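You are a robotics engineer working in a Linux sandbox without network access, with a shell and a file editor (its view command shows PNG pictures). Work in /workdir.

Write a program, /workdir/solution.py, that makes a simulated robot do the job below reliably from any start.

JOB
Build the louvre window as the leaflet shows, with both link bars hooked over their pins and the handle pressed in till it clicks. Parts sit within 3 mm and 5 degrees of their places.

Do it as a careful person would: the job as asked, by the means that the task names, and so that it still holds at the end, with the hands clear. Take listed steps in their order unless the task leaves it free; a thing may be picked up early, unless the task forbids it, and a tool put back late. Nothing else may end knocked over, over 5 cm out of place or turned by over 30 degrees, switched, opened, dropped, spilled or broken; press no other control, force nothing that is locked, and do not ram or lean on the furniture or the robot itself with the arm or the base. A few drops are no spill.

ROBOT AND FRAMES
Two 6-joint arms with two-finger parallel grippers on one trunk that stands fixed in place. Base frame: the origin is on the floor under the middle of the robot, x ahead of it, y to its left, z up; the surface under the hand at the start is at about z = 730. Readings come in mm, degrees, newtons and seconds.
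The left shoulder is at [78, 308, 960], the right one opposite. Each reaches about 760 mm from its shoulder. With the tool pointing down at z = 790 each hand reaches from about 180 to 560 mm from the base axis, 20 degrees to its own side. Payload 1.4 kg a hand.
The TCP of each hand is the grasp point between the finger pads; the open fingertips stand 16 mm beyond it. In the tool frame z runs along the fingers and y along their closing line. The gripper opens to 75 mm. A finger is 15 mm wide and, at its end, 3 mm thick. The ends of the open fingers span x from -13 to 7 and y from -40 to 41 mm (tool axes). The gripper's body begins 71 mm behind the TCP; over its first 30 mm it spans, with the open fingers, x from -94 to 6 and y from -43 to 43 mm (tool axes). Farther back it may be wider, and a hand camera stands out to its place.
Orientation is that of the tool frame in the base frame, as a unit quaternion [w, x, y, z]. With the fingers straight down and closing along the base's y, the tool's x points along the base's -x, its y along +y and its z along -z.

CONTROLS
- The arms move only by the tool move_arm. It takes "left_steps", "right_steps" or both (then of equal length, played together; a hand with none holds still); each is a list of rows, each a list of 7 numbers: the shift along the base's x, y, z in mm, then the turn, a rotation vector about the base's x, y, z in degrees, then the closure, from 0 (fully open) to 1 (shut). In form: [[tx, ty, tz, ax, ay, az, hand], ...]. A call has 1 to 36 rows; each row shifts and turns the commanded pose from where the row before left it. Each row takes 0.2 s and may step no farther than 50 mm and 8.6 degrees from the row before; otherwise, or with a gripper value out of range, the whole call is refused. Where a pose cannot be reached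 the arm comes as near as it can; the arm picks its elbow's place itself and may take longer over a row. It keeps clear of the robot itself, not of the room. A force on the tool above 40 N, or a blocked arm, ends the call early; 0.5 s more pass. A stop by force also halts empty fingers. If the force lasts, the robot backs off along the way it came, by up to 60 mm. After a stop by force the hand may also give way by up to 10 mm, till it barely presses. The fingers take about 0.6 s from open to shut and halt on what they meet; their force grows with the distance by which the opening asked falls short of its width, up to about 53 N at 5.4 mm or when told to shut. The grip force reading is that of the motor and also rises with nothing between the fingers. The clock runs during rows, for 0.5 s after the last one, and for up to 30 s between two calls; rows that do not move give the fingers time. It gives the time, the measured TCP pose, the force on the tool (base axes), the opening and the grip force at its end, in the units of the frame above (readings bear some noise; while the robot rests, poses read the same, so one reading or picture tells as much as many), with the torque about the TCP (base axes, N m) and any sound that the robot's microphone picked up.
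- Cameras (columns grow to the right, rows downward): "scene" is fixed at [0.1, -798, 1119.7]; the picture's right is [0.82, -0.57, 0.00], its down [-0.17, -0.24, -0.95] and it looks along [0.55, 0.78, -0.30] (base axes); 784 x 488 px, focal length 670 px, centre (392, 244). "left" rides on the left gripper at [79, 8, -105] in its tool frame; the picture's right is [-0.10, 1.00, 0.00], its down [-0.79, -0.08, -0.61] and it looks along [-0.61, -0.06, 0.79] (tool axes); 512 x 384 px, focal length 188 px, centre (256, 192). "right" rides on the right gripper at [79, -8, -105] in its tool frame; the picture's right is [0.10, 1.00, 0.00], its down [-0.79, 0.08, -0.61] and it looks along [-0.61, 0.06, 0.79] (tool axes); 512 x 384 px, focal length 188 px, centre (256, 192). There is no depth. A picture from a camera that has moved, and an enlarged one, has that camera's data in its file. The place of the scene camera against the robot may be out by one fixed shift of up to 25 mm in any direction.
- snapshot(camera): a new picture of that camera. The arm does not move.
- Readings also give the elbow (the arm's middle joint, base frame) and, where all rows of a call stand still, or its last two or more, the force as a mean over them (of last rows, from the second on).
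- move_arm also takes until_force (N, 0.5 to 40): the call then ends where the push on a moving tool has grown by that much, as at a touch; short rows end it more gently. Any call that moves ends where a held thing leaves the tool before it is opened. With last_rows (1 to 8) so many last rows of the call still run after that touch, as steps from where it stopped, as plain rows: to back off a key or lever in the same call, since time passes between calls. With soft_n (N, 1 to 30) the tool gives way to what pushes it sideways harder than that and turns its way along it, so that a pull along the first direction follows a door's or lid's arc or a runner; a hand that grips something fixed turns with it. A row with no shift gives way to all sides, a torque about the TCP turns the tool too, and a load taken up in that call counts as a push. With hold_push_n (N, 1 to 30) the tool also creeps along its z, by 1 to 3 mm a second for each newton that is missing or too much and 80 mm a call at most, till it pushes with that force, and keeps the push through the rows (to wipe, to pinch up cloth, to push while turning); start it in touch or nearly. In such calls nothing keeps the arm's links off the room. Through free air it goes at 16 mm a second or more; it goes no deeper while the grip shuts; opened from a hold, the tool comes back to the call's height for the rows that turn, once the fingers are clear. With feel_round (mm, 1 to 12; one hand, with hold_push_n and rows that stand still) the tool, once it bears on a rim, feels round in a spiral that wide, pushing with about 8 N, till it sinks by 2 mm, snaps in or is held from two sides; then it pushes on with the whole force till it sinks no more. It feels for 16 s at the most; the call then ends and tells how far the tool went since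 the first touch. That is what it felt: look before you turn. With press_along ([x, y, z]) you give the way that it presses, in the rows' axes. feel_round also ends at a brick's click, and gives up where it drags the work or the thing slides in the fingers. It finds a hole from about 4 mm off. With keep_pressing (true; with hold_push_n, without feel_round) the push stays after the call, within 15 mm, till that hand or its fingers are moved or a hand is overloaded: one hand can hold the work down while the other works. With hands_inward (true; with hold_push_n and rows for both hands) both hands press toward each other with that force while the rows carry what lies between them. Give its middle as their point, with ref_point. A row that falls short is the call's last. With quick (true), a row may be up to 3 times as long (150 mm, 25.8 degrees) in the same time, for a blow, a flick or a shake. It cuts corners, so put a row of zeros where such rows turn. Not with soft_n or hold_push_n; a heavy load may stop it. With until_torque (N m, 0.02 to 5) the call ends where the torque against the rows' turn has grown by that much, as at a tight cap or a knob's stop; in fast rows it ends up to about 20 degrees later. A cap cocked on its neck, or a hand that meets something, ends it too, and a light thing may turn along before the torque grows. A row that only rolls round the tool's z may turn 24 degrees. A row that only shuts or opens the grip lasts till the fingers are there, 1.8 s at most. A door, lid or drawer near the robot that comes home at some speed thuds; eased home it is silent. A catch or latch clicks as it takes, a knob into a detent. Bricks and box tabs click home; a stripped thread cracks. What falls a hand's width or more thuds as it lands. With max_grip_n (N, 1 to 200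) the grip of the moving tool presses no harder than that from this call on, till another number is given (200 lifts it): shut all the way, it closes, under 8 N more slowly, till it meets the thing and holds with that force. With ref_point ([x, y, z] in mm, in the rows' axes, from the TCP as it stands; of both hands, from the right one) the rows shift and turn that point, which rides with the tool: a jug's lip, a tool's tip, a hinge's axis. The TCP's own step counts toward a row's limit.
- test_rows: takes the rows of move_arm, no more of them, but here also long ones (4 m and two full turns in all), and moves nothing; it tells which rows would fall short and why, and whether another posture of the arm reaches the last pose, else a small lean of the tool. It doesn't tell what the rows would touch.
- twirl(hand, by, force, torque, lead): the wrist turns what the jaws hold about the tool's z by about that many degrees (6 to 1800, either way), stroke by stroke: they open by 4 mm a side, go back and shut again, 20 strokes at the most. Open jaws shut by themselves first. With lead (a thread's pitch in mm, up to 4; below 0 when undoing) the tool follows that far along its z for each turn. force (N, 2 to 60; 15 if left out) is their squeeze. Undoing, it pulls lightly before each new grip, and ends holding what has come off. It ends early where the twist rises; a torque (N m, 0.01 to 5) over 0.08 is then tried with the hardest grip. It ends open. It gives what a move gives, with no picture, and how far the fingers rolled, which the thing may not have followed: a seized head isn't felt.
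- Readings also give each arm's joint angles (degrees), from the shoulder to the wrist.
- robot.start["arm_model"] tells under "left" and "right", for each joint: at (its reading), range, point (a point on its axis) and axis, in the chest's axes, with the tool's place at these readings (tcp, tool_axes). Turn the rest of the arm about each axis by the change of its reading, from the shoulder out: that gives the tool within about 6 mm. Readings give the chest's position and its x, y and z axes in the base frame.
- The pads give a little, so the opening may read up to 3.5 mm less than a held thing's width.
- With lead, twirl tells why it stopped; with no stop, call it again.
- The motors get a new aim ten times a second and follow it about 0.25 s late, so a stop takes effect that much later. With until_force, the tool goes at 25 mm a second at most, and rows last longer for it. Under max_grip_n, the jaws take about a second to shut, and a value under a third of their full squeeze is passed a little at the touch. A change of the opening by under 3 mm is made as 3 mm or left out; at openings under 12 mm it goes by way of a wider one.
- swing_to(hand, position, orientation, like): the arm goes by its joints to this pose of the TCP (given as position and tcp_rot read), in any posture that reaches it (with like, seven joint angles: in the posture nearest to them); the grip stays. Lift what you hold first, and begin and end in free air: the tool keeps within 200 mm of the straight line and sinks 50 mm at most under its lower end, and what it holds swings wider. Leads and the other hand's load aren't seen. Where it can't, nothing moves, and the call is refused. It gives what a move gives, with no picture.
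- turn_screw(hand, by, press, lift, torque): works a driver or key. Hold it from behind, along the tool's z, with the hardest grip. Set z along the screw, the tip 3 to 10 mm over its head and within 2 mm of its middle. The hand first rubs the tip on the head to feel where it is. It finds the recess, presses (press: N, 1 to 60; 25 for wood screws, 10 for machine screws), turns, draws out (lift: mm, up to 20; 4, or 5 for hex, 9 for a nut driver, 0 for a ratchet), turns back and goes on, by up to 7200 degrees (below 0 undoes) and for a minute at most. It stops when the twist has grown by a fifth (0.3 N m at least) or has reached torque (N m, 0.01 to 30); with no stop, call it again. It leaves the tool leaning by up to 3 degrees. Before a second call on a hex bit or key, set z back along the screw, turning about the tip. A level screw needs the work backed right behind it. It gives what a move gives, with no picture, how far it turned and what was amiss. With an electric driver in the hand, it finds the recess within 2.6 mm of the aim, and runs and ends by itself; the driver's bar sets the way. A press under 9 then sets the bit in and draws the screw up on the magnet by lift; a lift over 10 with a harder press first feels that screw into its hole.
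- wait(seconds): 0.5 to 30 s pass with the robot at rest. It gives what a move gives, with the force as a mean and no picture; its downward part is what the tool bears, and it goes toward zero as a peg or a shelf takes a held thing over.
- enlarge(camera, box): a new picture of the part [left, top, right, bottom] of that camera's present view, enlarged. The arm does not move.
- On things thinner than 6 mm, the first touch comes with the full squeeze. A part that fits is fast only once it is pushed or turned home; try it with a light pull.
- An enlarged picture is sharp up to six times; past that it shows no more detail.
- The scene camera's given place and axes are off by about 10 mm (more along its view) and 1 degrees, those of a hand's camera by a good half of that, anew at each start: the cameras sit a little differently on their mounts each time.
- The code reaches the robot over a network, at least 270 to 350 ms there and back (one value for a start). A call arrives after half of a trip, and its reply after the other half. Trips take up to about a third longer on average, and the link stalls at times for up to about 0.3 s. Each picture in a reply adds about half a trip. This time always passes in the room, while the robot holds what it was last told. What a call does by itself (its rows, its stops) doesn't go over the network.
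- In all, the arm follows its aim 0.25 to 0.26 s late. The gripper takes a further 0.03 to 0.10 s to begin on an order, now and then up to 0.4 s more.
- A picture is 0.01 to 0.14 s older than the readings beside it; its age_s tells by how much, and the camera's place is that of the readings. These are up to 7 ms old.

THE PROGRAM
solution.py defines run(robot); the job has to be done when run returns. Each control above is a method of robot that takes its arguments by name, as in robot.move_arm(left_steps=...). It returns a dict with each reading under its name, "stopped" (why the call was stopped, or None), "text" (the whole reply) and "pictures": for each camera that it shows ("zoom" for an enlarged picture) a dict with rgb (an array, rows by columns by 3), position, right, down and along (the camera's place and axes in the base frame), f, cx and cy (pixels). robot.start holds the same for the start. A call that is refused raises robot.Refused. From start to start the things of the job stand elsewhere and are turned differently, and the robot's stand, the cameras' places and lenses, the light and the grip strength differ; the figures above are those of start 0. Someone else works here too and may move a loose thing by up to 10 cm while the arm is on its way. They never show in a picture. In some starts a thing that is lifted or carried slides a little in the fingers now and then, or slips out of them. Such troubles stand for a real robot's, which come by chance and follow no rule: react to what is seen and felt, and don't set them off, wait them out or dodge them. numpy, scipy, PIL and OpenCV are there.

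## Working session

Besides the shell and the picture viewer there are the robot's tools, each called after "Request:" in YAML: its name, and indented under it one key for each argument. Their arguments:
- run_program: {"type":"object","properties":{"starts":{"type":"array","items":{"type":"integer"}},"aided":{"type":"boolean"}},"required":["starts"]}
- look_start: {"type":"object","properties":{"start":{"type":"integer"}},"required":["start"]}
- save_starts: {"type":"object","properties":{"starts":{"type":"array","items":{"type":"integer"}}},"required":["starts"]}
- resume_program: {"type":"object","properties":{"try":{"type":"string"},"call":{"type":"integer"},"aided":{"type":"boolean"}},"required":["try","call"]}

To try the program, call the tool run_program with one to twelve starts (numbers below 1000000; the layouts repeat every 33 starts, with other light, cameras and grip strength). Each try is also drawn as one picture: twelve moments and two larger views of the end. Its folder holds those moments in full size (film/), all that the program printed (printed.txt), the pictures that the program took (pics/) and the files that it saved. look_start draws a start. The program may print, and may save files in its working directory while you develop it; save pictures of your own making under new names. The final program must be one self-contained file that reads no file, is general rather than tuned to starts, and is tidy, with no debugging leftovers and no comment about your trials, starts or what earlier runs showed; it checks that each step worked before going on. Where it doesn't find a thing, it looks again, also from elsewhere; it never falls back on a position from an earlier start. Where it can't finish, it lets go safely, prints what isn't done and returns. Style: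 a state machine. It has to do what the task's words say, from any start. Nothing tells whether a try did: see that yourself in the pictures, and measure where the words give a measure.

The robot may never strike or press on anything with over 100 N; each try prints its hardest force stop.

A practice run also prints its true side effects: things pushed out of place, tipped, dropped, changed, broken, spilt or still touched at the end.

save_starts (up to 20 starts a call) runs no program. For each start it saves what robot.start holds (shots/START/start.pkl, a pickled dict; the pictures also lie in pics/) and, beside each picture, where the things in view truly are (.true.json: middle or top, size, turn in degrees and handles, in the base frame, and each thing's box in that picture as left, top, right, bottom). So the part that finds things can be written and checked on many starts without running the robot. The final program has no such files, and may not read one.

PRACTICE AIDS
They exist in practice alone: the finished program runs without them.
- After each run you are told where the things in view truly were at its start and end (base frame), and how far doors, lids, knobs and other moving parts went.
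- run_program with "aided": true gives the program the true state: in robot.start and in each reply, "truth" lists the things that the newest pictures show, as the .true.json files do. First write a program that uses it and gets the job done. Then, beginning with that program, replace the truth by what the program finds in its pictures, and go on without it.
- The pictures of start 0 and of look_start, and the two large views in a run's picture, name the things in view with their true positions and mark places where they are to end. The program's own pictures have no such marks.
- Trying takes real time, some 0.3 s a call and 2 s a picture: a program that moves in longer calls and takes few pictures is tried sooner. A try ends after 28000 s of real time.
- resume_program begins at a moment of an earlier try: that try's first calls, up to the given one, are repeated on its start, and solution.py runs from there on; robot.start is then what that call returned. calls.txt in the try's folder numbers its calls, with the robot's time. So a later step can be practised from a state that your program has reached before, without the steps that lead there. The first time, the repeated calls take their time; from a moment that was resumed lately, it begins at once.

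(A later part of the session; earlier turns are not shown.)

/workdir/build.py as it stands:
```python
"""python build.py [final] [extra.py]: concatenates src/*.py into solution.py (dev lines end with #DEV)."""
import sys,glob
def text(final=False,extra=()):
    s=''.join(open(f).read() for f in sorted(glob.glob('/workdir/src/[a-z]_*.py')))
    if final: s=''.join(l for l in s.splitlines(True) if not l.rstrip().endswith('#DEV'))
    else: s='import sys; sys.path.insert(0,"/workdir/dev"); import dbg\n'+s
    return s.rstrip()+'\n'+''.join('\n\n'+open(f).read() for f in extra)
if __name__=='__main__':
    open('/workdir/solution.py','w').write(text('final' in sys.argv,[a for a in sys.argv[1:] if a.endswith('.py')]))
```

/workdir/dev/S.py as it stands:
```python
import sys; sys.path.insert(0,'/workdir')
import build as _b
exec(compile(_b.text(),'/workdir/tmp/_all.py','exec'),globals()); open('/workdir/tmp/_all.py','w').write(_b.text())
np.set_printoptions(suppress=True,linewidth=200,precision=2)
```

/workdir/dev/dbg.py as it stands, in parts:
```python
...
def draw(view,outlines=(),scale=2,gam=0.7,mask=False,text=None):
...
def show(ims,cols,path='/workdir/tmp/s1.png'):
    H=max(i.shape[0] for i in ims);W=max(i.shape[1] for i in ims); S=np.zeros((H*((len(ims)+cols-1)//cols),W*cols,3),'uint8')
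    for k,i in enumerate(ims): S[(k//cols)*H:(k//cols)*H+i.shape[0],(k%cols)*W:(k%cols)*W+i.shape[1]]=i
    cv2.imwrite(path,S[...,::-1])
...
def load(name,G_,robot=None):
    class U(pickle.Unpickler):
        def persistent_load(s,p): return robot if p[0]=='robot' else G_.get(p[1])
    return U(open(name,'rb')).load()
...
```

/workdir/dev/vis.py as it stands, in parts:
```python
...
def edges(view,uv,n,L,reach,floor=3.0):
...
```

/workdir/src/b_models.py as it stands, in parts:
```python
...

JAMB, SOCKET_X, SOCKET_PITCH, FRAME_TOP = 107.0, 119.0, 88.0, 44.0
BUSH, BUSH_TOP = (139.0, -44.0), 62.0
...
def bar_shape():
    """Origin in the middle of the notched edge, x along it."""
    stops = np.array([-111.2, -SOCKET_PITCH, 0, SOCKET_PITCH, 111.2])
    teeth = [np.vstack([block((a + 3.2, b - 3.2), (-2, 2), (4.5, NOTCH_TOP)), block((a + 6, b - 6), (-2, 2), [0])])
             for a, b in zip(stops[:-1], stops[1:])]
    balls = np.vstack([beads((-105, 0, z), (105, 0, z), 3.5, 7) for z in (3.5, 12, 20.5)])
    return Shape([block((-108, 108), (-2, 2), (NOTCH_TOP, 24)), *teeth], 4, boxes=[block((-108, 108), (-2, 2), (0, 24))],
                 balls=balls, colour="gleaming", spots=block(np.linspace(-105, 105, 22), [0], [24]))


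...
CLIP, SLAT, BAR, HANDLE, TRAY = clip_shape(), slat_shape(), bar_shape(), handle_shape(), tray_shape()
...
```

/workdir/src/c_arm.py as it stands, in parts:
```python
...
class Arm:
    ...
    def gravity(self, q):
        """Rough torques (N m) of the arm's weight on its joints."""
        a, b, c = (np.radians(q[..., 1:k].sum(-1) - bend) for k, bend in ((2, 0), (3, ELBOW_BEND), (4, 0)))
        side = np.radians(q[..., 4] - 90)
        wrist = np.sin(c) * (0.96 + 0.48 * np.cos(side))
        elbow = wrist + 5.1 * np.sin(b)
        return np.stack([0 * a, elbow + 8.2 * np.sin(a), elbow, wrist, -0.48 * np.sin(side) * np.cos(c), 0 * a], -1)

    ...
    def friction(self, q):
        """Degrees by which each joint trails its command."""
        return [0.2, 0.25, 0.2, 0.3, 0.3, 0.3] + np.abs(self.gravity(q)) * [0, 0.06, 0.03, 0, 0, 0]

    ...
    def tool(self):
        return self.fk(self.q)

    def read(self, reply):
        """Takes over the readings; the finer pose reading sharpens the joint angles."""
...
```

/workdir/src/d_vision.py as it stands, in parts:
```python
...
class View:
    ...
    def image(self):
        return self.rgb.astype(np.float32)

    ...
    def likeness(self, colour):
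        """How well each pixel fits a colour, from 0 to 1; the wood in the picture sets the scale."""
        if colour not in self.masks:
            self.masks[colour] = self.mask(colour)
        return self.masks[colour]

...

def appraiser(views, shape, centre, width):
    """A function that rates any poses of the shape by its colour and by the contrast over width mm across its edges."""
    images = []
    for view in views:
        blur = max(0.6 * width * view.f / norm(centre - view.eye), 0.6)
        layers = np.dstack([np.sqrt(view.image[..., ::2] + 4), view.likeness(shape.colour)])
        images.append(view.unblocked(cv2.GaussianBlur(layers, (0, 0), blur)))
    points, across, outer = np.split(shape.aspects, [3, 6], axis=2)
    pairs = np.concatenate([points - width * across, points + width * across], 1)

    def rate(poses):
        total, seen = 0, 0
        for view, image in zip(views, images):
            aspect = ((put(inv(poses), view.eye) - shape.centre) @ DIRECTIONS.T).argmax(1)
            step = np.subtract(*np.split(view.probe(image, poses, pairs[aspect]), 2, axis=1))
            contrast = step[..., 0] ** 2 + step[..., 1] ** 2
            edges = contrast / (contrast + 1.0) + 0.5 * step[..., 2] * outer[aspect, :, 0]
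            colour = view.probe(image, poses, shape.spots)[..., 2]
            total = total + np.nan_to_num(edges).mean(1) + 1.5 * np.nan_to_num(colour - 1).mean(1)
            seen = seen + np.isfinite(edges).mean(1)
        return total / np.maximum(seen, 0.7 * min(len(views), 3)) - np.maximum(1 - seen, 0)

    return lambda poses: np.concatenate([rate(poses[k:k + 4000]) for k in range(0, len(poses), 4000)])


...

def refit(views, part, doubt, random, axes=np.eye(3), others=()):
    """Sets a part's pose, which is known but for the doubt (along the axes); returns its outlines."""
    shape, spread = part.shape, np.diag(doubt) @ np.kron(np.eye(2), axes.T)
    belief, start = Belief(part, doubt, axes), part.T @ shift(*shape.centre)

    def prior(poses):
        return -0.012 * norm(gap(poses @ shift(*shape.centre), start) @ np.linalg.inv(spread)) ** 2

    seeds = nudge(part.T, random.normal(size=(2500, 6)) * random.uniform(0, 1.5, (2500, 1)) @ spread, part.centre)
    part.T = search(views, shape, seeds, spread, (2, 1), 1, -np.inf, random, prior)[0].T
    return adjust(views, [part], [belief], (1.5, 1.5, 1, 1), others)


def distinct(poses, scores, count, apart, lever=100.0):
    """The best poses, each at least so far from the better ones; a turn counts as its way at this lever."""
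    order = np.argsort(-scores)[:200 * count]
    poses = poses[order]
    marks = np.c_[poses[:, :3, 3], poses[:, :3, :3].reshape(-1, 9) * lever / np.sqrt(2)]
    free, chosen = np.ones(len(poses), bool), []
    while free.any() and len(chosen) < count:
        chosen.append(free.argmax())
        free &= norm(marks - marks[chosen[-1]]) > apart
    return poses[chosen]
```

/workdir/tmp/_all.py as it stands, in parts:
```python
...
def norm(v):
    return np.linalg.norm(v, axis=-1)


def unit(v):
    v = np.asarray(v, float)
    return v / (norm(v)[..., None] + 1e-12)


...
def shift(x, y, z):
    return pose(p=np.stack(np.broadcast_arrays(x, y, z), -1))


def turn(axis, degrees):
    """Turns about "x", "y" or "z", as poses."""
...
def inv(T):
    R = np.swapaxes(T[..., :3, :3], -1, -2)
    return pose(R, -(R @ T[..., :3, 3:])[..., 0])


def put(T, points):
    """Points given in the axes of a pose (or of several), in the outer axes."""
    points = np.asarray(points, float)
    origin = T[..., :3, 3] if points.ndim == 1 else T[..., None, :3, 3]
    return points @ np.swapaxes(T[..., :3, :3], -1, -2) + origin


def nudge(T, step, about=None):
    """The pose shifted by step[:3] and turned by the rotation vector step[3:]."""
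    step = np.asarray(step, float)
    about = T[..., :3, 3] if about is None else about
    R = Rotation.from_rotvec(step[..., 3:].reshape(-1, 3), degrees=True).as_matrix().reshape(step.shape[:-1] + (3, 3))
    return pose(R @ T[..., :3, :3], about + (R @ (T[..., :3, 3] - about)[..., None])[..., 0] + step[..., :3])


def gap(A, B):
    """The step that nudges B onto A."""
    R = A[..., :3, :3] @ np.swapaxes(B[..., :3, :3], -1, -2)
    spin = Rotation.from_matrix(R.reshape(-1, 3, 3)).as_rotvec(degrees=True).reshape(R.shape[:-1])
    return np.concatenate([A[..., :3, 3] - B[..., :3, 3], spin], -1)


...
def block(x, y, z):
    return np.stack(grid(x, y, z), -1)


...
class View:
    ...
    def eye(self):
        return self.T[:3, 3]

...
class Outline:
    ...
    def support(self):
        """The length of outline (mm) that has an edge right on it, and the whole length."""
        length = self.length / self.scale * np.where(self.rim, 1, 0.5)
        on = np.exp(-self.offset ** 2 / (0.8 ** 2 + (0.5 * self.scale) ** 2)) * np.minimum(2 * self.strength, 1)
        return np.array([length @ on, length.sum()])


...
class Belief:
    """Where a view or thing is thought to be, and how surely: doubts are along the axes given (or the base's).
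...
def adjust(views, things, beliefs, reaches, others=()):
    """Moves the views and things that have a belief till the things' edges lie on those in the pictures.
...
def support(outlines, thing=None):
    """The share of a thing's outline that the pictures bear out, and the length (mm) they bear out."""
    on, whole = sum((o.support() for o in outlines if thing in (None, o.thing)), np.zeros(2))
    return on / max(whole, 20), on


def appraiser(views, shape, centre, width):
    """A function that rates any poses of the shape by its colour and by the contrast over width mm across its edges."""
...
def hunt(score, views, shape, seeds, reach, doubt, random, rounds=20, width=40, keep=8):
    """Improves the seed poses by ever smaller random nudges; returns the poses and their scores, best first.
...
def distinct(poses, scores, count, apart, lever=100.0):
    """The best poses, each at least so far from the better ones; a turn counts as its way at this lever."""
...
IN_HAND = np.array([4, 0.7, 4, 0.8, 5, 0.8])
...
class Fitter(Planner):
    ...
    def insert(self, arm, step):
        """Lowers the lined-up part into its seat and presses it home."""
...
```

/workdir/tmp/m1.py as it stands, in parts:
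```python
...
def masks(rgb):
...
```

```bash
cd /workdir && python - <<'E'
import re
def sub(f,a,b,c=1):
    s=open(f).read(); assert a in s,(f,a); open(f,'w').write(s.replace(a,b) if c==0 else s.replace(a,b,c))
sub('src/b_models.py','107.0, 119.0, 88.0, 44.0','107.0, 119.0, 88.0, 45.0')
sub('src/b_models.py','block((a + 6, b - 6), (-2, 2), [0])','block((a + 6, b - 6), (-1, 1), [0])')
sub('src/c_arm.py','[0.2, 0.25, 0.2, 0.3, 0.3, 0.3] + np.abs(self.gravity(q)) * [0, 0.06, 0.03, 0, 0, 0]','[0.12, 0.25, 0.2, 0.28, 0.33, 0.2] + np.abs(self.gravity(q)) * [0, 0.06, 0.035, 0, 0, 0]')
E
cat > tmp/ed.py <<'E'
def sub(f,a,b,c=1):
    f='/workdir/src/'+f if not f.startswith('/') else f
    s=open(f).read(); assert a in s,(f,a); open(f,'w').write(s.replace(a,b) if c==0 else s.replace(a,b,c))
def cut(f,a,b,new):
    """replaces from the start of a up to the start of b"""
    f='/workdir/src/'+f; s=open(f).read(); i=s.index(a); j=s.index(b,i+1) if b else len(s); open(f,'w').write(s[:i]+new+s[j:])
E
cat > tmp/rf.py <<'E'
import sys,time,glob; sys.path.insert(0,'dev')
from S import *; import S as SS
dbg.G=vars(SS); rng=np.random.default_rng(0); ims=[]
def refit2(views, part, doubt, random, axes=np.eye(3), others=()):
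    shape, spread = part.shape, np.diag(doubt) @ np.kron(np.eye(2), axes.T)
    belief, start = Belief(part, doubt, axes), part.T @ shift(*shape.centre)
    def prior(poses):
        return -0.012 * norm(gap(poses @ shift(*shape.centre), start) @ np.linalg.inv(spread)) ** 2
    poses = nudge(part.T, random.normal(size=(2500, 6)) * random.uniform(0, 1.5, (2500, 1)) @ spread, part.centre)
    for width,count in ((1.6,32),(0.8,12)):
        rate = appraiser(views, shape, part.centre, width)
        poses = distinct(poses, rate(poses)+prior(poses), count, 2*width, shape.radius/2)
        poses, scores = hunt(lambda p: rate(p)+prior(p), views, shape, poses, 2.5*width, spread, random, 12, 30, count*2//3)
    trials=[]
    for part.T in distinct(poses,scores,5,2,shape.radius/2):
        T0=part.T
        outlines=adjust(views,[part],[belief],(1.5,1.5,1,1),others)
        trials.append((support(outlines)[0]+0.5*prior(part.T),part.T,outlines))
        print('   ',np.round(support(outlines),2),round(float(rate(T0[None])[0]),2),round(float(prior(part.T)),2),gap(part.T@shift(*shape.centre),start))
    _,part.T,outlines=max(trials,key=lambda t:t[0])
    return outlines
for n in sys.argv[2:]:
    tag,views,part,before,frame=dbg.load(f'runs/{sys.argv[1]}/fit/{int(n):03d}.pkl',vars(SS))
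    part.T=before; t=time.time()
    if part.shape is BAR:
        for v in views: v.masks['gleaming']=np.ones(v.rgb.shape[:2],np.float32)
    arm=views[0].arm
    o=refit2(views,part,np.array([4,0.7,4,.8,5,.8]) if tag=='held' else np.array([5,4,4,3,3,4.]),rng,arm.tool[:3,:3] if tag=='held' else np.eye(3))
    print(n,tag,support(o),time.time()-t, put(inv(frame.T),part.centre) if frame else part.centre)
    ims+=[dbg.draw(v,o,1.5) for v in views]
dbg.show(ims,2)
E
python tmp/rf.py 019_start36 128 129 132
```

```text
    [  0.77 141.24] 0.78 -0.01 [-0.32 -1.63 -1.29  2.05  1.4  -0.5 ]
    [  0.78 143.  ] 0.76 -0.01 [-0.48 -1.56 -1.5   2.02  1.28 -0.54]
    [  0.71 117.34] 0.77 -0.03 [ 0.47 -1.98  0.58  2.48  3.73 -0.22]
    [  0.73 125.13] 0.77 -0.03 [ 2.37 -2.44  2.85  3.53  1.94 -0.28]
    [  0.84 159.59] 0.83 -0.02 [-3.41 -1.31 -2.18  2.38  0.69 -0.68]
128 pick (np.float64(0.8389598203151617), np.float64(159.58619774463426)) 0.9580492973327637 [ 455.73 -250.1   747.42]
    [ 0.29 69.22] 0.62 -0.09 [ 7.88 -2.35  0.38  2.97  2.31  6.71]
    [  0.85 145.22] 0.55 -0.01 [0.49 0.05 1.48 1.92 0.55 0.05]
    [ 0.37 99.95] 0.61 -0.09 [ 7.15  2.65 -2.74 -1.35  3.15  7.35]
129 handover (np.float64(0.848466673756671), np.float64(145.22224879385323)) 0.4011414051055908 [280.43 122.   881.77]
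    [  0.87 656.4 ] 0.74 -0.03 [-2.49 -0.67 -3.92 -0.19  3.05 -0.27]
    [  0.55 428.55] 0.6 -0.04 [-2.5  -0.51 -6.55 -0.44  0.94 -0.08]
132 held (np.float64(0.8671062375464798), np.float64(656.4029323867708)) 0.5129432678222656 [-113.51   -2.95  117.05]
```

View /workdir/tmp/s1.png

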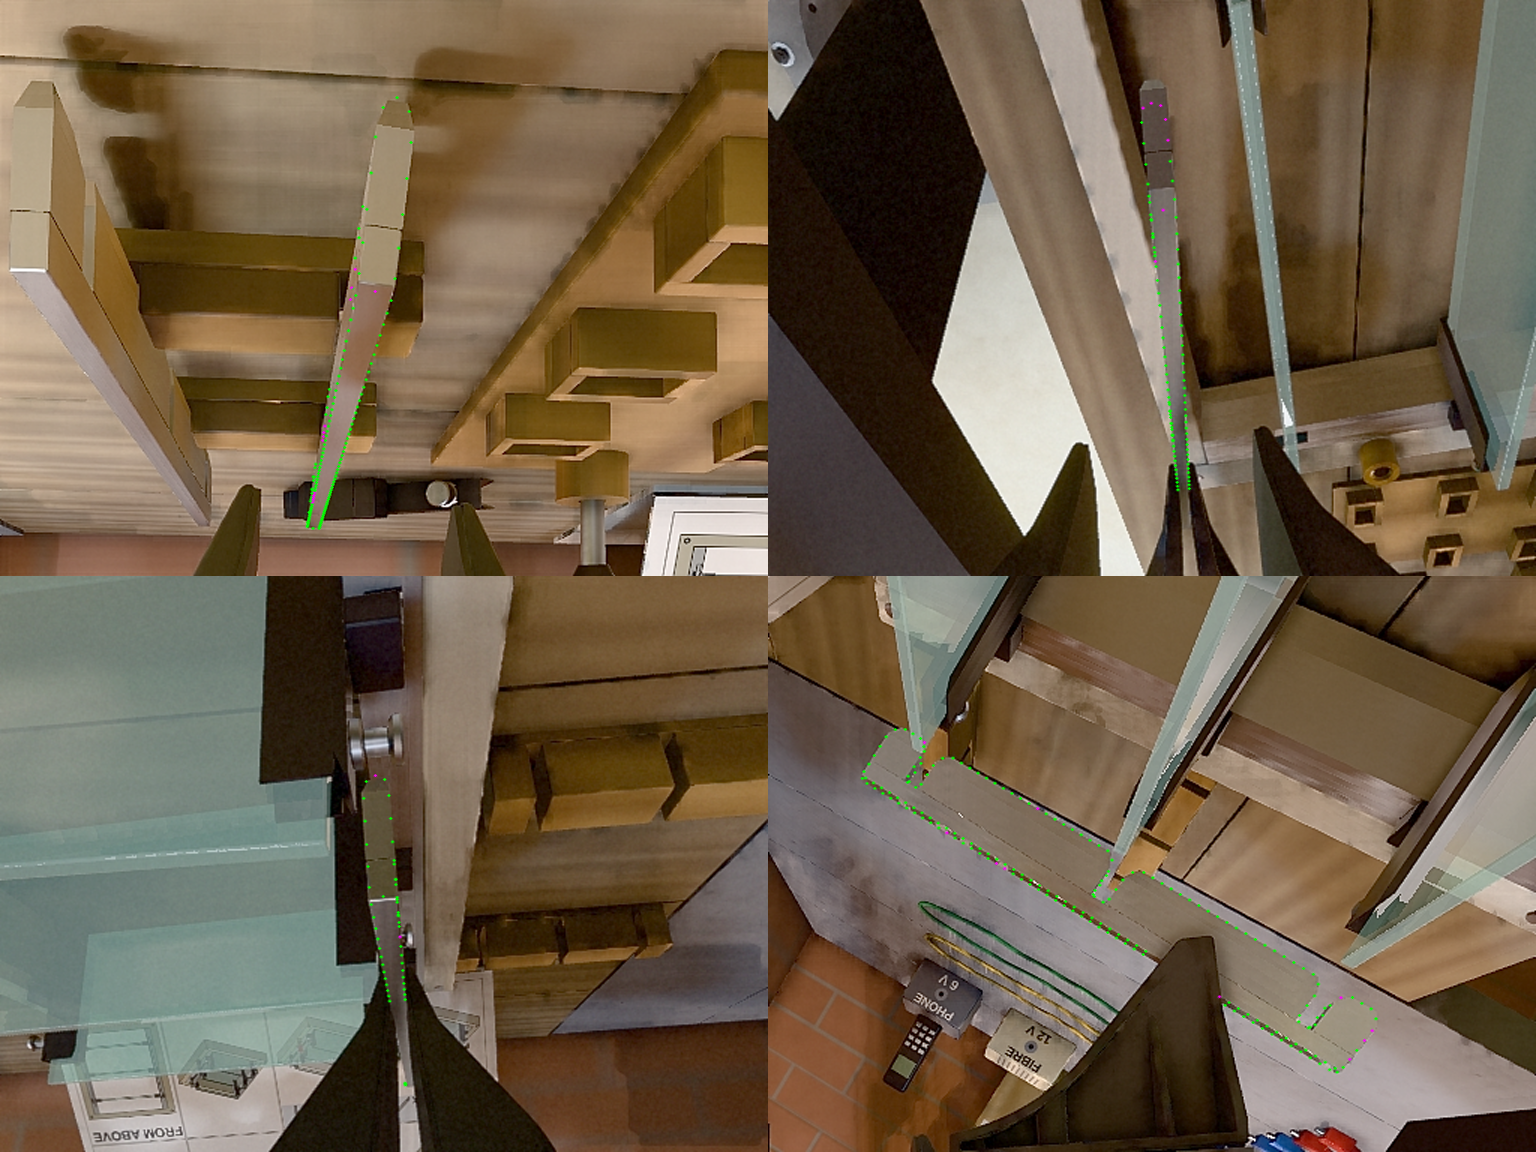

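```bash
cd /workdir && sed 's/\[ */[/g; s/  */ /g' runs/019_start36/out.txt | awk '/STATE picking call 274/,/STATE picking call 311/' | cut -c1-150; sed 's/\[ */[/g; s/  */ /g' runs/019_start36/out.txt | grep -E "STATE|closed|FIT.*(pick|handover)" | head -40 | cut -c1-130; tail -3 runs/019_start36/calls.txt
```

```text
[1217] STATE picking call 274 step 5
[1218] picks []
[1218] SKIP a clip in the jamb with the bush
[1218] STATE picking call 274 step 6
[1222] picks [('left', array([461., 292., 785.]), 14), ('left', array([461., 402., 785.]), 14), ('left', array([462., 348., 786.]), 14)]
[1234] move right 23 to [290.3 -384.2 945.9] err [0.2 0.5 0.1] dq [0.2 0.3 -0.3 0.3 0.3 0.8] F [-2.2 1. -1.3] w 56.7 
[1234] move left 15 to [450.6 292.5 866.3] err [-0.5 -0.7 -1.9] dq [0. 0.3 0.1 -0.1 -0. 0.4] F [2.5 -0.4 -0.7] w 29.2 
[1236] FIT 86 pick 0.91 470 [-0.3 -1.4 0.4 -1.8 -0.1 0. ] | err [-0.8 0.7 -0.2]
[1238] move left 3 to [456.2 292.7 839.3] err [-0. 0.3 -1. ] dq [0.1 0.1 0. -0.1 0.3 -0.4] F [1.2 0.2 0.7] w 29.2 
[1240] move left 4 to [460.5 292. 819.7] err [-1.5 0.6 0.8] dq [-0.3 -0.2 0.2 0.2 -0.4 -0. ] F [-0.9 -1.3 0.6] w 29.2 
[1242] closed left short 1.1 width 4.7 5 [-1.7 2.2 0.2 0.1 0.2 0.2]
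[1245] move left 6 to [458.8 294.2 870. ] err [-3.2 -0.4 -6.7] dq [0. 1. 0.1 0.2 -0. 0.3] F [-0.7 0.3 -4.1] w 4.7 
[1245] STATE routing call 280 step 6
[1245] routing left 13.24478894994134
[1245] STATE seating call 280 step 6
[1255] move right 15 to [345.3 85.5 1023.6] err [2.3 3.3 0.1] dq [-0.1 0.9 -1. 0.1 -0.2 -0.3] F [0.1 0.3 -0.6] w 56.7 
[1255] move left 15 to [493.7 117.7 929.8] err [2.3 0.3 -2.1] dq [-0.7 2.6 -4.2 2.9 -1.6 -0.5] F [-0.1 0.6 -2.6] w 4.7 
[1257] move right 2 to [345.3 85.5 1023.6] err [-2.1 -0.4 2.8] dq [0.3 -0.6 0.4 -0.1 0.3 0.3] F [0.2 -0.3 -1.5] w 56.7 
[1257] move left 2 to [493.7 117.7 929.8] err [-0.2 -0.4 0.5] dq [0.1 -0.1 0. -0. 0.2 -0. ] F [7.7 -2.5 -0.2] w 4.7 
[1259] FIT 87 frame left 0.76 1683 [0.1 -1.4 -5.6 -0.2 0.5 0.4] 
[1263] FIT 88 frame right 0.73 1671 [-0.1 -2.3 -0.5 0.1 -0.3 0.1] 
[1263] FIT 89 held 0.85 679 [-0.1 0.3 1.6 0.6 -0. -0.2] | in frame [1.8 87.4 162.4] true [2.6 87. 163. ] tilt 1 yaw 0.0
[1267] move left 2 to [494. 119.5 919.9] err [-1. -1.1 0.5] dq [0.1 -0.2 0.2 0. -0.2 -0.4] F [4.3 -1.7 -1.5] w 4.7 
[1270] move left 2 to [494. 119.5 916.9] err [-0.8 -0. -0.1] dq [0. -0.2 0.4 -0.2 0. 0.3] F [0.7 0.3 -0.8] w 4.7 
[1272] move left 1 to [494. 119.5 916.9] err [-1.9 1.6 -1.2] dq [-0.1 0. 0.3 0.4 0. -0.2] F [1.7 -0.9 -2.4] w 4.7 
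[1274] move left 2 to [494. 119.5 916.9] err [2. -1.5 -1.1] dq [0.1 0.5 -0.6 -0.1 0. 0.2] F [-2.8 0.8 -3.6] w 4.7 
[1276] move left 2 to [494. 119.5 916.9] err [-1.8 1.6 0. ] dq [-0. 0.1 -0.3 0.8 0.1 -0.3] F [3.6 -0.3 -2.5] w 4.7 
[1279] FIT 90 frame left 0.75 1621 [0.4 -2.2 -0.6 -0.1 0.1 -0.3] 
[1283] FIT 91 frame right 0.72 1541 [-1.3 0.7 2.2 0.3 -0.7 -0.2] 
[1284] FIT 92 held 0.91 737 [0.1 0.6 0.7 -0.1 -0.1 -0.1] | in frame [-0.1 85.6 149.3] true [0.5 85.1 150. ] tilt 1 yaw -1.0
[1284] miss [0.4 4. 0.7] [-0.1 -2.4 0.3]
[1290] move left 2 to [494.3 121.3 916.7] err [1.2 -0.1 3. ] dq [-0. -0.5 0.3 -0.5 0.1 0.3] F [4.4 -1.8 -1.8] w 4.7 
[1292] move left 2 to [494.3 121.3 916.7] err [-0.6 0.8 -0.8] dq [-0.1 0.3 -0.4 0.6 -0.2 -0.2] F [-5.3 2.1 -3.7] w 4.7 
[1294] move left 1 to [494.3 121.3 916.7] err [0.3 0.9 -1.8] dq [0. 0.1 0.2 -0.2 0.4 0. ] F [5.6 -1.9 -1.9] w 4.7 
[1297] move left 2 to [494.3 121.3 916.7] err [-0.1 0.9 1.8] dq [-0.2 -0.3 0. 0.1 -0.3 -0. ] F [-4.3 3. -4.4] w 4.7 
[1299] FIT 93 frame left 0.74 1583 [0.1 -0. 0.7 0.1 -0.1 0. ] 
[1304] FIT 94 frame right 0.74 1598 [-1. 1.4 2.6 0.3 -0.8 0.1] 
[1304] FIT 95 held 0.89 709 [0. -0.1 -0.1 0. 0. 0. ] | in frame [-0.7 88.3 151.3] true [-0.4 88.1 152. ] tilt 0 yaw 0.0
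[1304] miss [1. 0.6 2.7] [-0.7 0.3 2.3]
[1308] move left 2 to [494. 121.3 916.2] err [0.7 -1.1 -1.6] dq [0.2 -0.1 0.5 -0.7 0.2 -0.1] F [3. 0.4 -2.1] w 4.7 
[1309] move left 2 to [494. 121.3 916.2] err [-0.5 1.3 -1.3] dq [-0.2 0.5 -0.5 0.6 -0.1 0.1] F [-4.5 1.5 -3.2] w 4.7 
[1311] move left 2 to [494. 121.3 916.2] err [0.9 -0.8 -0.5] dq [0.1 -0. 0.2 -0.4 0.1 -0.4] F [2.9 -1.1 -2.5] w 4.7 
[1312] move left 1 to [494. 121.3 916.2] err [-1.4 1.5 1.4] dq [-0.1 -0. -0.3 0.7 -0.1 0.2] F [-3.6 1. -2.4] w 4.7 
[1314] FIT 96 frame left 0.75 1617 [0.3 0.2 0.7 0. 0. 0. ] 
[1318] FIT 97 frame right 0.71 1515 [-1.2 1.1 2.1 0.3 -0.8 0.2] 
[1319] FIT 98 held 0.81 648 [-0.1 0.2 -0.5 0.3 0. -0.1] | in frame [-2.1 86.7 150.7] true [-1.5 86.2 152. ] tilt 1 yaw 0.0
[1319] miss [2.4 2.2 2.4] [-2.1 -1.3 1.7]
[1326] move left 6 to [493.9 121.1 899. ] err [-1. -1. 2.1] dq [0.2 -0.7 0.8 -0.5 0.1 -0.1] F [4.5 -1.4 -2.5] w 4.7 
[1326] entered [1. -0.8 76.6] [4.5 -1.4 -2.5]
[1331] move left 10 to [494.5 121.3 824.5] err [-1.6 -0.2 2.4] dq [0.1 -1.3 1.7 -1.3 -0.1 0.2] F [0.5 0.6 -1.4] w 4.7 
[1331] lowered [0.4 -1.2 2.4] [0.5 0.6 -1.4]
[1337] move left 7 to [476.4 128.4 793.7] err [16.5 -7.1 28.9] dq [0.1 -3.4 -0.9 -0.9 0.3 -0.1] F [-1.4 -0.3 5.6] w 4.7 
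[1340] pressed False [0. -1.6 0.5] [-2.4 1. -2.1]
[1344] move left 3 to [492.6 127.5 861.1] err [1.7 -1.3 9.7] dq [0.1 -1.3 0. 0. 0.1 -0.3] F [-1.2 -0.2 -1.5] w 14.7 
[1346] FIT 99 frame left 0.71 1376 [-0.1 0.1 -0.7 -0.1 -0. 0. ] 
[1349] FIT 100 frame right 0.71 753 [-1.5 0.1 1.2 0.4 -0.8 0.3] 
[1349] FIT 101 seated 0.69 698 [0.1 0.4 -0.7 -1.1 -0.8 0. ] | in frame [-0.4 88.1 56.8] true [-0.4 87.1 59. ] tilt 0 yaw 0.0
[1349] STATE picking call 311 step 7
[1] STATE calibrating call 0 step 0
[67] STATE surveying call 14 step 0
[174] STATE picking call 36 step 0
[212] FIT 1 pick 0.83 365 [0.7 1.6 -0.9 0.4 0.8 0. ] | err [-1.1 -0. -0.9]
[223] closed right short 2.2 width 32.9 32.5 [-1.9 -0.2 -0.2 -0.2 0.1 -0.1]
[226] STATE routing call 44 step 0
[226] STATE passing call 44 step 0
[240] FIT 2 handover 0.73 154 [-0.4 1.5 2.8 -4. 0.9 4.6] | err [-0.8 0.9 2.6]
[249] closed left short -0.3 width 11.2 12.0 [0.3 0.7 -0.2 0.3 0. -0.1]
[255] STATE routing call 51 step 0
[255] STATE seating call 51 step 0
[333] STATE picking call 70 step 1
[348] FIT 12 pick 0.68 302 [0.7 -0.4 -0.1 -3. 0.2 -1. ] | err [-0.1 -0.6 0.4]
[357] closed right short 0.4 width 33.1 32.5 [-0.5 -0.7 0. -0.2 -0.1 0.3]
[360] STATE routing call 77 step 1
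[360] STATE passing call 77 step 1
[383] FIT 13 handover 0.50 114 [-0.6 -1.1 1.9 -1. -1.3 5. ] | err [-2.6 0.4 2.4]
[395] closed left short 0.1 width 11.3 12.0 [0.1 -0.4 -1. 0.2 -0.2 -0.4]
[403] STATE routing call 86 step 1
[403] STATE seating call 86 step 1
[488] STATE picking call 105 step 2
[508] FIT 23 pick 0.55 93 [-0.6 1.5 -3.1 1.4 2.3 2.8] | err [-2.1 1. -2.1]
[516] closed right short 0.4 width 11.4 12.0 [-3.1 -5.2 -2.1 -0.2 0.4 -0.4]
[521] STATE routing call 113 step 2
[521] STATE passing call 113 step 2
[555] FIT 24 handover 0.37 69 [1.3 6.3 -13.1 -1.1 3.5 0.8] | err [0.8 5.9 -17.3]
[566] closed left short 0.9 width 11.3 12.0 [-0.9 0.4 0.1 0.1 0.3 0.1]
[573] STATE routing call 121 step 2
[573] STATE seating call 121 step 2
[657] STATE picking call 140 step 3
[679] FIT 34 pick 0.86 274 [1.8 -1.4 1. 0.9 0.6 0.3] | err [0.4 -1.7 1.1]
[688] closed right short 1.3 width 32.0 32.5 [0.7 1.2 -1. 0.1 0.1 -0.2]
[692] STATE routing call 148 step 3
[692] STATE passing call 148 step 3
[722] FIT 35 handover 0.79 292 [-1.8 -2.7 -1.8 -1.5 3. 0.4] | err [-3.4 -0.2 1.3]
[732] closed left short 0.4 width 11.2 12.0 [-0.6 0.9 -0.3 0.1 0.1 -0.1]
[737] STATE routing call 157 step 3
[737] STATE seating call 157 step 3
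[800] STATE recovering call 170 step 3
[800] STATE routing call 170 step 3
405 799.6 s enlarge
406 802.7 s move_arm
407 803.0 s enlarge
```

```bash
cd /workdir && python - <<'E'
import sys; sys.path.insert(0,'tmp'); from ed import *
sub('d_vision.py','''def appraiser(views, shape, centre, width):
    """A function that rates any poses of the shape by its colour and by the contrast over width mm across its edges."""
    images = []
    for view in views:
        blur = max(0.6 * width * view.f / norm(centre - view.eye), 0.6)
        layers = np.dstack([np.sqrt(view.image[..., ::2] + 4), view.likeness(shape.colour)])
''','''def appraiser(views, shape, centre, width, by_colour=True):
    """A function that rates any poses of the shape by its colour and by the contrast over width mm across its edges."""
    images = []
    for view in views:
        blur = max(0.6 * width * view.f / norm(centre - view.eye), 0.6)
        colour = view.likeness(shape.colour) if by_colour else np.ones(view.blocked.shape)
        layers = np.dstack([np.sqrt(view.image[..., ::2] + 4), colour])
''')
cut('d_vision.py','def refit(','def distinct(','''def refit(views, part, doubt, random, axes=np.eye(3), others=()):
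    """Sets a part's pose, which is known but for the doubt (along the axes); returns its outlines."""
    shape, spread = part.shape, np.diag(doubt) @ np.kron(np.eye(2), axes.T)
    belief, start, trials = Belief(part, doubt, axes), part.T @ shift(*shape.centre), []

    def prior(poses):
        return -0.012 * norm(gap(poses @ shift(*shape.centre), start) @ np.linalg.inv(spread)) ** 2

    poses = nudge(part.T, random.normal(size=(2500, 6)) * random.uniform(0, 1.5, (2500, 1)) @ spread, part.centre)
    for width, count in ((1.6, 32), (0.8, 12)):
        rate = appraiser(views, shape, part.centre, width, by_colour=shape is not BAR)
        poses = distinct(poses, rate(poses) + prior(poses), count, 2 * width, shape.radius / 2)
        poses, scores = hunt(lambda poses: rate(poses) + prior(poses), views, shape, poses, 2.5 * width, spread, random,
                             12, 30, 2 * count // 3)
    for part.T in [*distinct(poses, scores, 4, 2, shape.radius / 2), part.T]:
        outlines = adjust(views, [part], [belief], (1.5, 1.5, 1, 1), others)
        trials.append((support(outlines)[0] + 0.3 * rate(part.T[None])[0] + 0.8 * prior(part.T), part.T, outlines))
    _, part.T, outlines = max(trials, key=lambda trial: trial[0])
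    return outlines


''')
E
cat > tmp/rf.py <<'E'
import sys,time,glob; sys.path.insert(0,'dev')
from S import *; import S as SS
np.set_printoptions(precision=1)
dbg.G=vars(SS); rng=np.random.default_rng(0); ims=[]
for f in sorted(glob.glob(f'runs/{sys.argv[1]}/fit/*.pkl')):
    tag,views,part,before,frame=dbg.load(f,vars(SS))
    if tag not in sys.argv[2].split(','): continue
    arm=views[0].arm; old=part.T; c=shift(*part.shape.centre); t=time.time()
    doubt={'held':IN_HAND,'pick':np.array([3,3,2.5,2.5,2.5,3]),'handover':np.array([4,4,4,3,3,3.]),'seated':np.array([1.5,1.5,3,2,2,2])}[tag]
    ax=arm.tool[:3,:3] if tag=='held' else np.eye(3)
    s0=support(adjust(views,[part],[],(1,)))
    part.T=before; o=refit(views,part,doubt,rng,ax); new=part.T; t=time.time()-t
    n=[v for k,v in dbg.NAME.items() if vars(SS)[k] is part.shape][0]; T=[x for v in views for x in v.truth if x['name']==n]
    tr=min(T,key=lambda x:np.linalg.norm(part.centre-x['centre']))
    wrong=[]
    for k in range(2):
        d=rng.normal(size=3)*[1,1,0]; part.T=shift(*(unit(d)*rng.uniform(25,60)))@before; wrong.append(support(refit(views,part,doubt,rng,ax))[0])
    print(f[-7:-4],tag,n[-4:],'old %.2f new %.2f %d'%(s0[0],*support(o)),'new-old',gap(new@c,old@c),'err',put(new,part.shape.centre)-tr['centre'],'wrong %.2f %.2f'%tuple(wrong),'%.1fs'%t)
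E
python tmp/rf.py 019_start36 pick,handover | sed 's/\[ */[/g; s/  */ /g' > tmp/o1 & python tmp/rf.py 019_start57 pick,handover,held | sed 's/\[ */[/g; s/  */ /g'; wait; cat tmp/o1
```

```text
001 pick clip old 0.53 new 0.72 176 new-old [-0.2 -0.1 -3.5 1.1 -1.4 0.2] err [-0.9 -2.8 0.4] wrong 0.34 0.28 1.2s
002 handover clip old 0.38 new 0.35 98 new-old [0. 3.2 3.2 -3.4 0.5 -0.8] err [0.5 -3.3 0.1] wrong 0.35 0.51 0.5s
005 held clip old 0.49 new 0.57 382 new-old [0. 0.2 -0.4 -1.1 -0.4 0.2] err [-1.3 -4.3 1.8] wrong 0.22 0.24 0.7s
008 held clip old 0.51 new 0.53 328 new-old [-0.1 -0.3 5.5 0.6 -0.2 0. ] err [-1.5 -1.8 4.8] wrong 0.27 0.20 0.9s
011 held clip old 0.50 new 0.54 358 new-old [0.1 0.2 -0.4 0.6 -0.3 0.4] err [-1.9 -3. -0.6] wrong 0.19 0.25 0.8s
014 held clip old 0.52 new 0.51 374 new-old [-0. 0. -0.2 -0. 0. 0.1] err [-1.7 -3.5 -4.1] wrong 0.16 0.18 0.7s
017 held clip old 0.54 new 0.54 383 new-old [0. 0. -0. -0. -0.1 0.1] err [-2.1 -3.4 -4.8] wrong 0.19 0.25 0.7s
020 held clip old 0.50 new 0.57 396 new-old [0.1 0.1 6.5 -0.2 -0.1 0.4] err [-1.1 -2.6 1.7] wrong 0.31 0.31 0.6s
023 held clip old 0.51 new 0.54 375 new-old [-0.1 -0.1 2.8 -0.3 0. -0. ] err [-1.9 -4.7 -0.9] wrong 0.19 0.17 1.0s
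026 held clip old 0.56 new 0.58 372 new-old [-0.2 -0. 0.1 0. -0.3 -0.1] err [-2.3 -4. 2.2] wrong 0.15 0.29 0.7s
029 held clip old 0.54 new 0.53 320 new-old [-0. 0. 5.1 -0. -0.2 -0. ] err [-1.9 -3.2 6.5] wrong 0.27 0.17 1.1s
032 held clip old 0.52 new 0.54 338 new-old [-0.1 -0. 0. 0.1 -0.2 -0.2] err [-2.8 -3.9 0. ] wrong 0.13 0.23 0.8s
035 held clip old 0.49 new 0.56 372 new-old [0.3 -0.1 5.6 0. 0.1 -0.4] err [-2.3 -3.6 2.3] wrong 0.14 0.19 0.8s
038 held clip old 0.49 new 0.47 320 new-old [-0.1 -0. -1.4 0. 0.1 -0.2] err [-3. -4.4 -5.6] wrong 0.20 0.23 0.7s
041 held clip old 0.49 new 0.55 353 new-old [-0.2 -0. 4.8 -0.1 0.2 -0.5] err [-2.2 -4.4 0.8] wrong 0.23 0.25 0.8s
044 held clip old 0.60 new 0.60 396 new-old [-0. -0. 0. 0. -0. -0.] err [-2.5 -3.7 3.4] wrong 0.19 0.27 0.7s
047 held clip old 0.59 new 0.58 368 new-old [0.1 0. 4.9 -0. -0. 0.2] err [-1.5 -1.4 6.5] wrong 0.29 0.21 0.8s
050 held clip old 0.53 new 0.59 369 new-old [0. -0. 9.1 0.2 -0.1 0.4] err [-1.2 -1.7 5.9] wrong 0.35 0.22 0.8s
053 held clip old 0.58 new 0.58 382 new-old [0. 0. 0.2 -0. -0. 0.2] err [-2. -1.8 0.6] wrong 0.19 0.21 0.7s
001 pick clip old 0.83 new 0.85 372 new-old [-0. -0.1 0.5 -0.5 -0.1 0.1] err [-1.1 -0.2 -0.4] wrong 0.47 0.19 1.4s
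002 handover clip old 0.73 new 0.75 158 new-old [0.1 -0.1 -0.2 0.1 0. -0. ] err [-0.7 0.8 2.4] wrong 0.32 0.43 0.6s
012 pick clip old 0.68 new 0.77 342 new-old [-0.4 -1.2 -0.2 1.7 -1.4 0.3] err [-0.6 -1.8 0.2] wrong 0.05 0.45 0.5s
013 handover clip old 0.50 new 0.64 160 new-old [-0.3 0.5 -0.4 0.5 2.3 3.3] err [-2.9 0.9 2. ] wrong 0.21 0.43 0.5s
023 pick clip old 0.54 new 0.84 180 new-old [1.6 -2.8 2.4 -0.4 -2.4 -3.1] err [-0.5 -1.9 0.3] wrong 0.49 0.29 0.6s
024 handover clip old 0.37 new 0.43 82 new-old [2.7 -5.7 9.2 -3.1 -1.4 -4.1] err [3.5 0.2 -8. ] wrong 0.13 0.50 0.5s
034 pick clip old 0.86 new 0.86 274 new-old [-0. 0. 0.1 -0.1 0.2 -0.1] err [0.4 -1.7 1.2] wrong 0.13 0.25 0.4s
035 handover clip old 0.79 new 0.87 306 new-old [1.9 0.9 0.2 1.3 -2.9 1.4] err [-1.5 0.7 1.5] wrong 0.12 0.38 0.7s
060 pick clip old 0.84 new 0.84 241 new-old [0. -0. -0. 0. -0. -0.] err [-1.2 -0.9 0.3] wrong 0.07 0.09 0.4s
061 handover clip old 0.71 new 0.77 205 new-old [-0.8 0.9 -0.3 2. 1.5 -1.4] err [-0.9 0. -0.9] wrong 0.61 0.21 0.4s
086 pick slat old 0.91 new 0.92 478 new-old [0.6 0. 0.6 0. -0.7 0. ] err [-0.2 0.8 0.4] wrong 0.85 0.59 0.7s
102 pick slat old 0.99 new 0.99 541 new-old [-0. 1.8 0.1 2.1 0.1 0.1] err [-0.4 3.8 0.7] wrong 0.98 0.82 0.6s
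118 pick slat old 0.97 new 0.98 535 new-old [-0. 2. -0.1 2.3 -0.1 0.1] err [-1.2 3. 1.5] wrong 0.09 0.08 0.6s
128 pick bar old 0.69 new 0.75 132 new-old [-0.1 0.6 -2.1 -0.7 -0.7 -0.3] err [-2.3 -3.7 1.6] wrong 0.36 0.49 0.9s
129 handover bar old 0.22 new 0.88 153 new-old [-3.1 6.2 -2.1 -2.5 0.6 -6.1] err [-1.4 -1.6 3.8] wrong 0.28 0.40 0.5s
```

```bash
cd /workdir && cat > tmp/rf3.py <<'E'
import sys,time,glob; sys.path.insert(0,'dev')
from S import *; import S as SS
np.set_printoptions(precision=1)
dbg.G=vars(SS); rng=np.random.default_rng(0); ims=[]
TW=[np.eye(4)]+[shift(x,0,45)@turn(a,180)@shift(-x,0,-45) for a,x in (('x',0),('y',0),('y',-7),('z',0),('z',-7))]
for f in sys.argv[1:]:
    tag,views,part,before,frame=dbg.load('runs/%s/fit/%s.pkl'%tuple(f.split(':')),vars(SS))
    arm=views[0].arm
    doubt={'held':IN_HAND,'pick':np.array([3,3,2.5,2.5,2.5,3]),'handover':np.array([4,4,4,3,3,3.]),'seated':np.array([1.5,1.5,3,2,2,2])}[tag]
    ax=arm.tool[:3,:3] if tag=='held' else np.eye(3); R=[]
    for t in TW:
        part.T=before@t; o=refit(views,part,doubt,rng,ax); R.append((support(o)[0],support(o)[1],o))
    print(f,tag,['%.2f %d'%r[:2] for r in R]); o=max(R,key=lambda r:r[0])[2]
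    ims+=[dbg.draw(v,o,1) for v in views]
dbg.show(ims,3)
E
python tmp/rf3.py 019_start57:00{1,2,5} 019_start36:{024,013,023,012,001}
```

```text
019_start57:001 pick ['0.72 176', '0.86 232', '0.34 89', '0.67 229', '0.35 80', '0.68 213']
019_start57:002 handover ['0.43 116', '0.65 111', '0.40 112', '0.39 106', '0.32 105', '0.34 117']
019_start57:005 held ['0.55 368', '0.70 482', '0.44 285', '0.44 295', '0.44 289', '0.46 307']
019_start36:024 handover ['0.44 78', '0.56 56', '0.72 106', '0.71 105', '0.46 104', '0.44 105']
019_start36:013 handover ['0.54 127', '0.59 81', '0.49 105', '0.45 118', '0.40 105', '0.53 120']
019_start36:023 pick ['0.84 180', '0.71 167', '0.42 100', '0.46 101', '0.55 110', '0.62 86']
019_start36:012 pick ['0.78 344', '0.68 282', '0.28 142', '0.56 298', '0.31 171', '0.57 318']
019_start36:001 pick ['0.85 372', '0.67 279', '0.27 140', '0.64 333', '0.29 156', '0.67 366']
```

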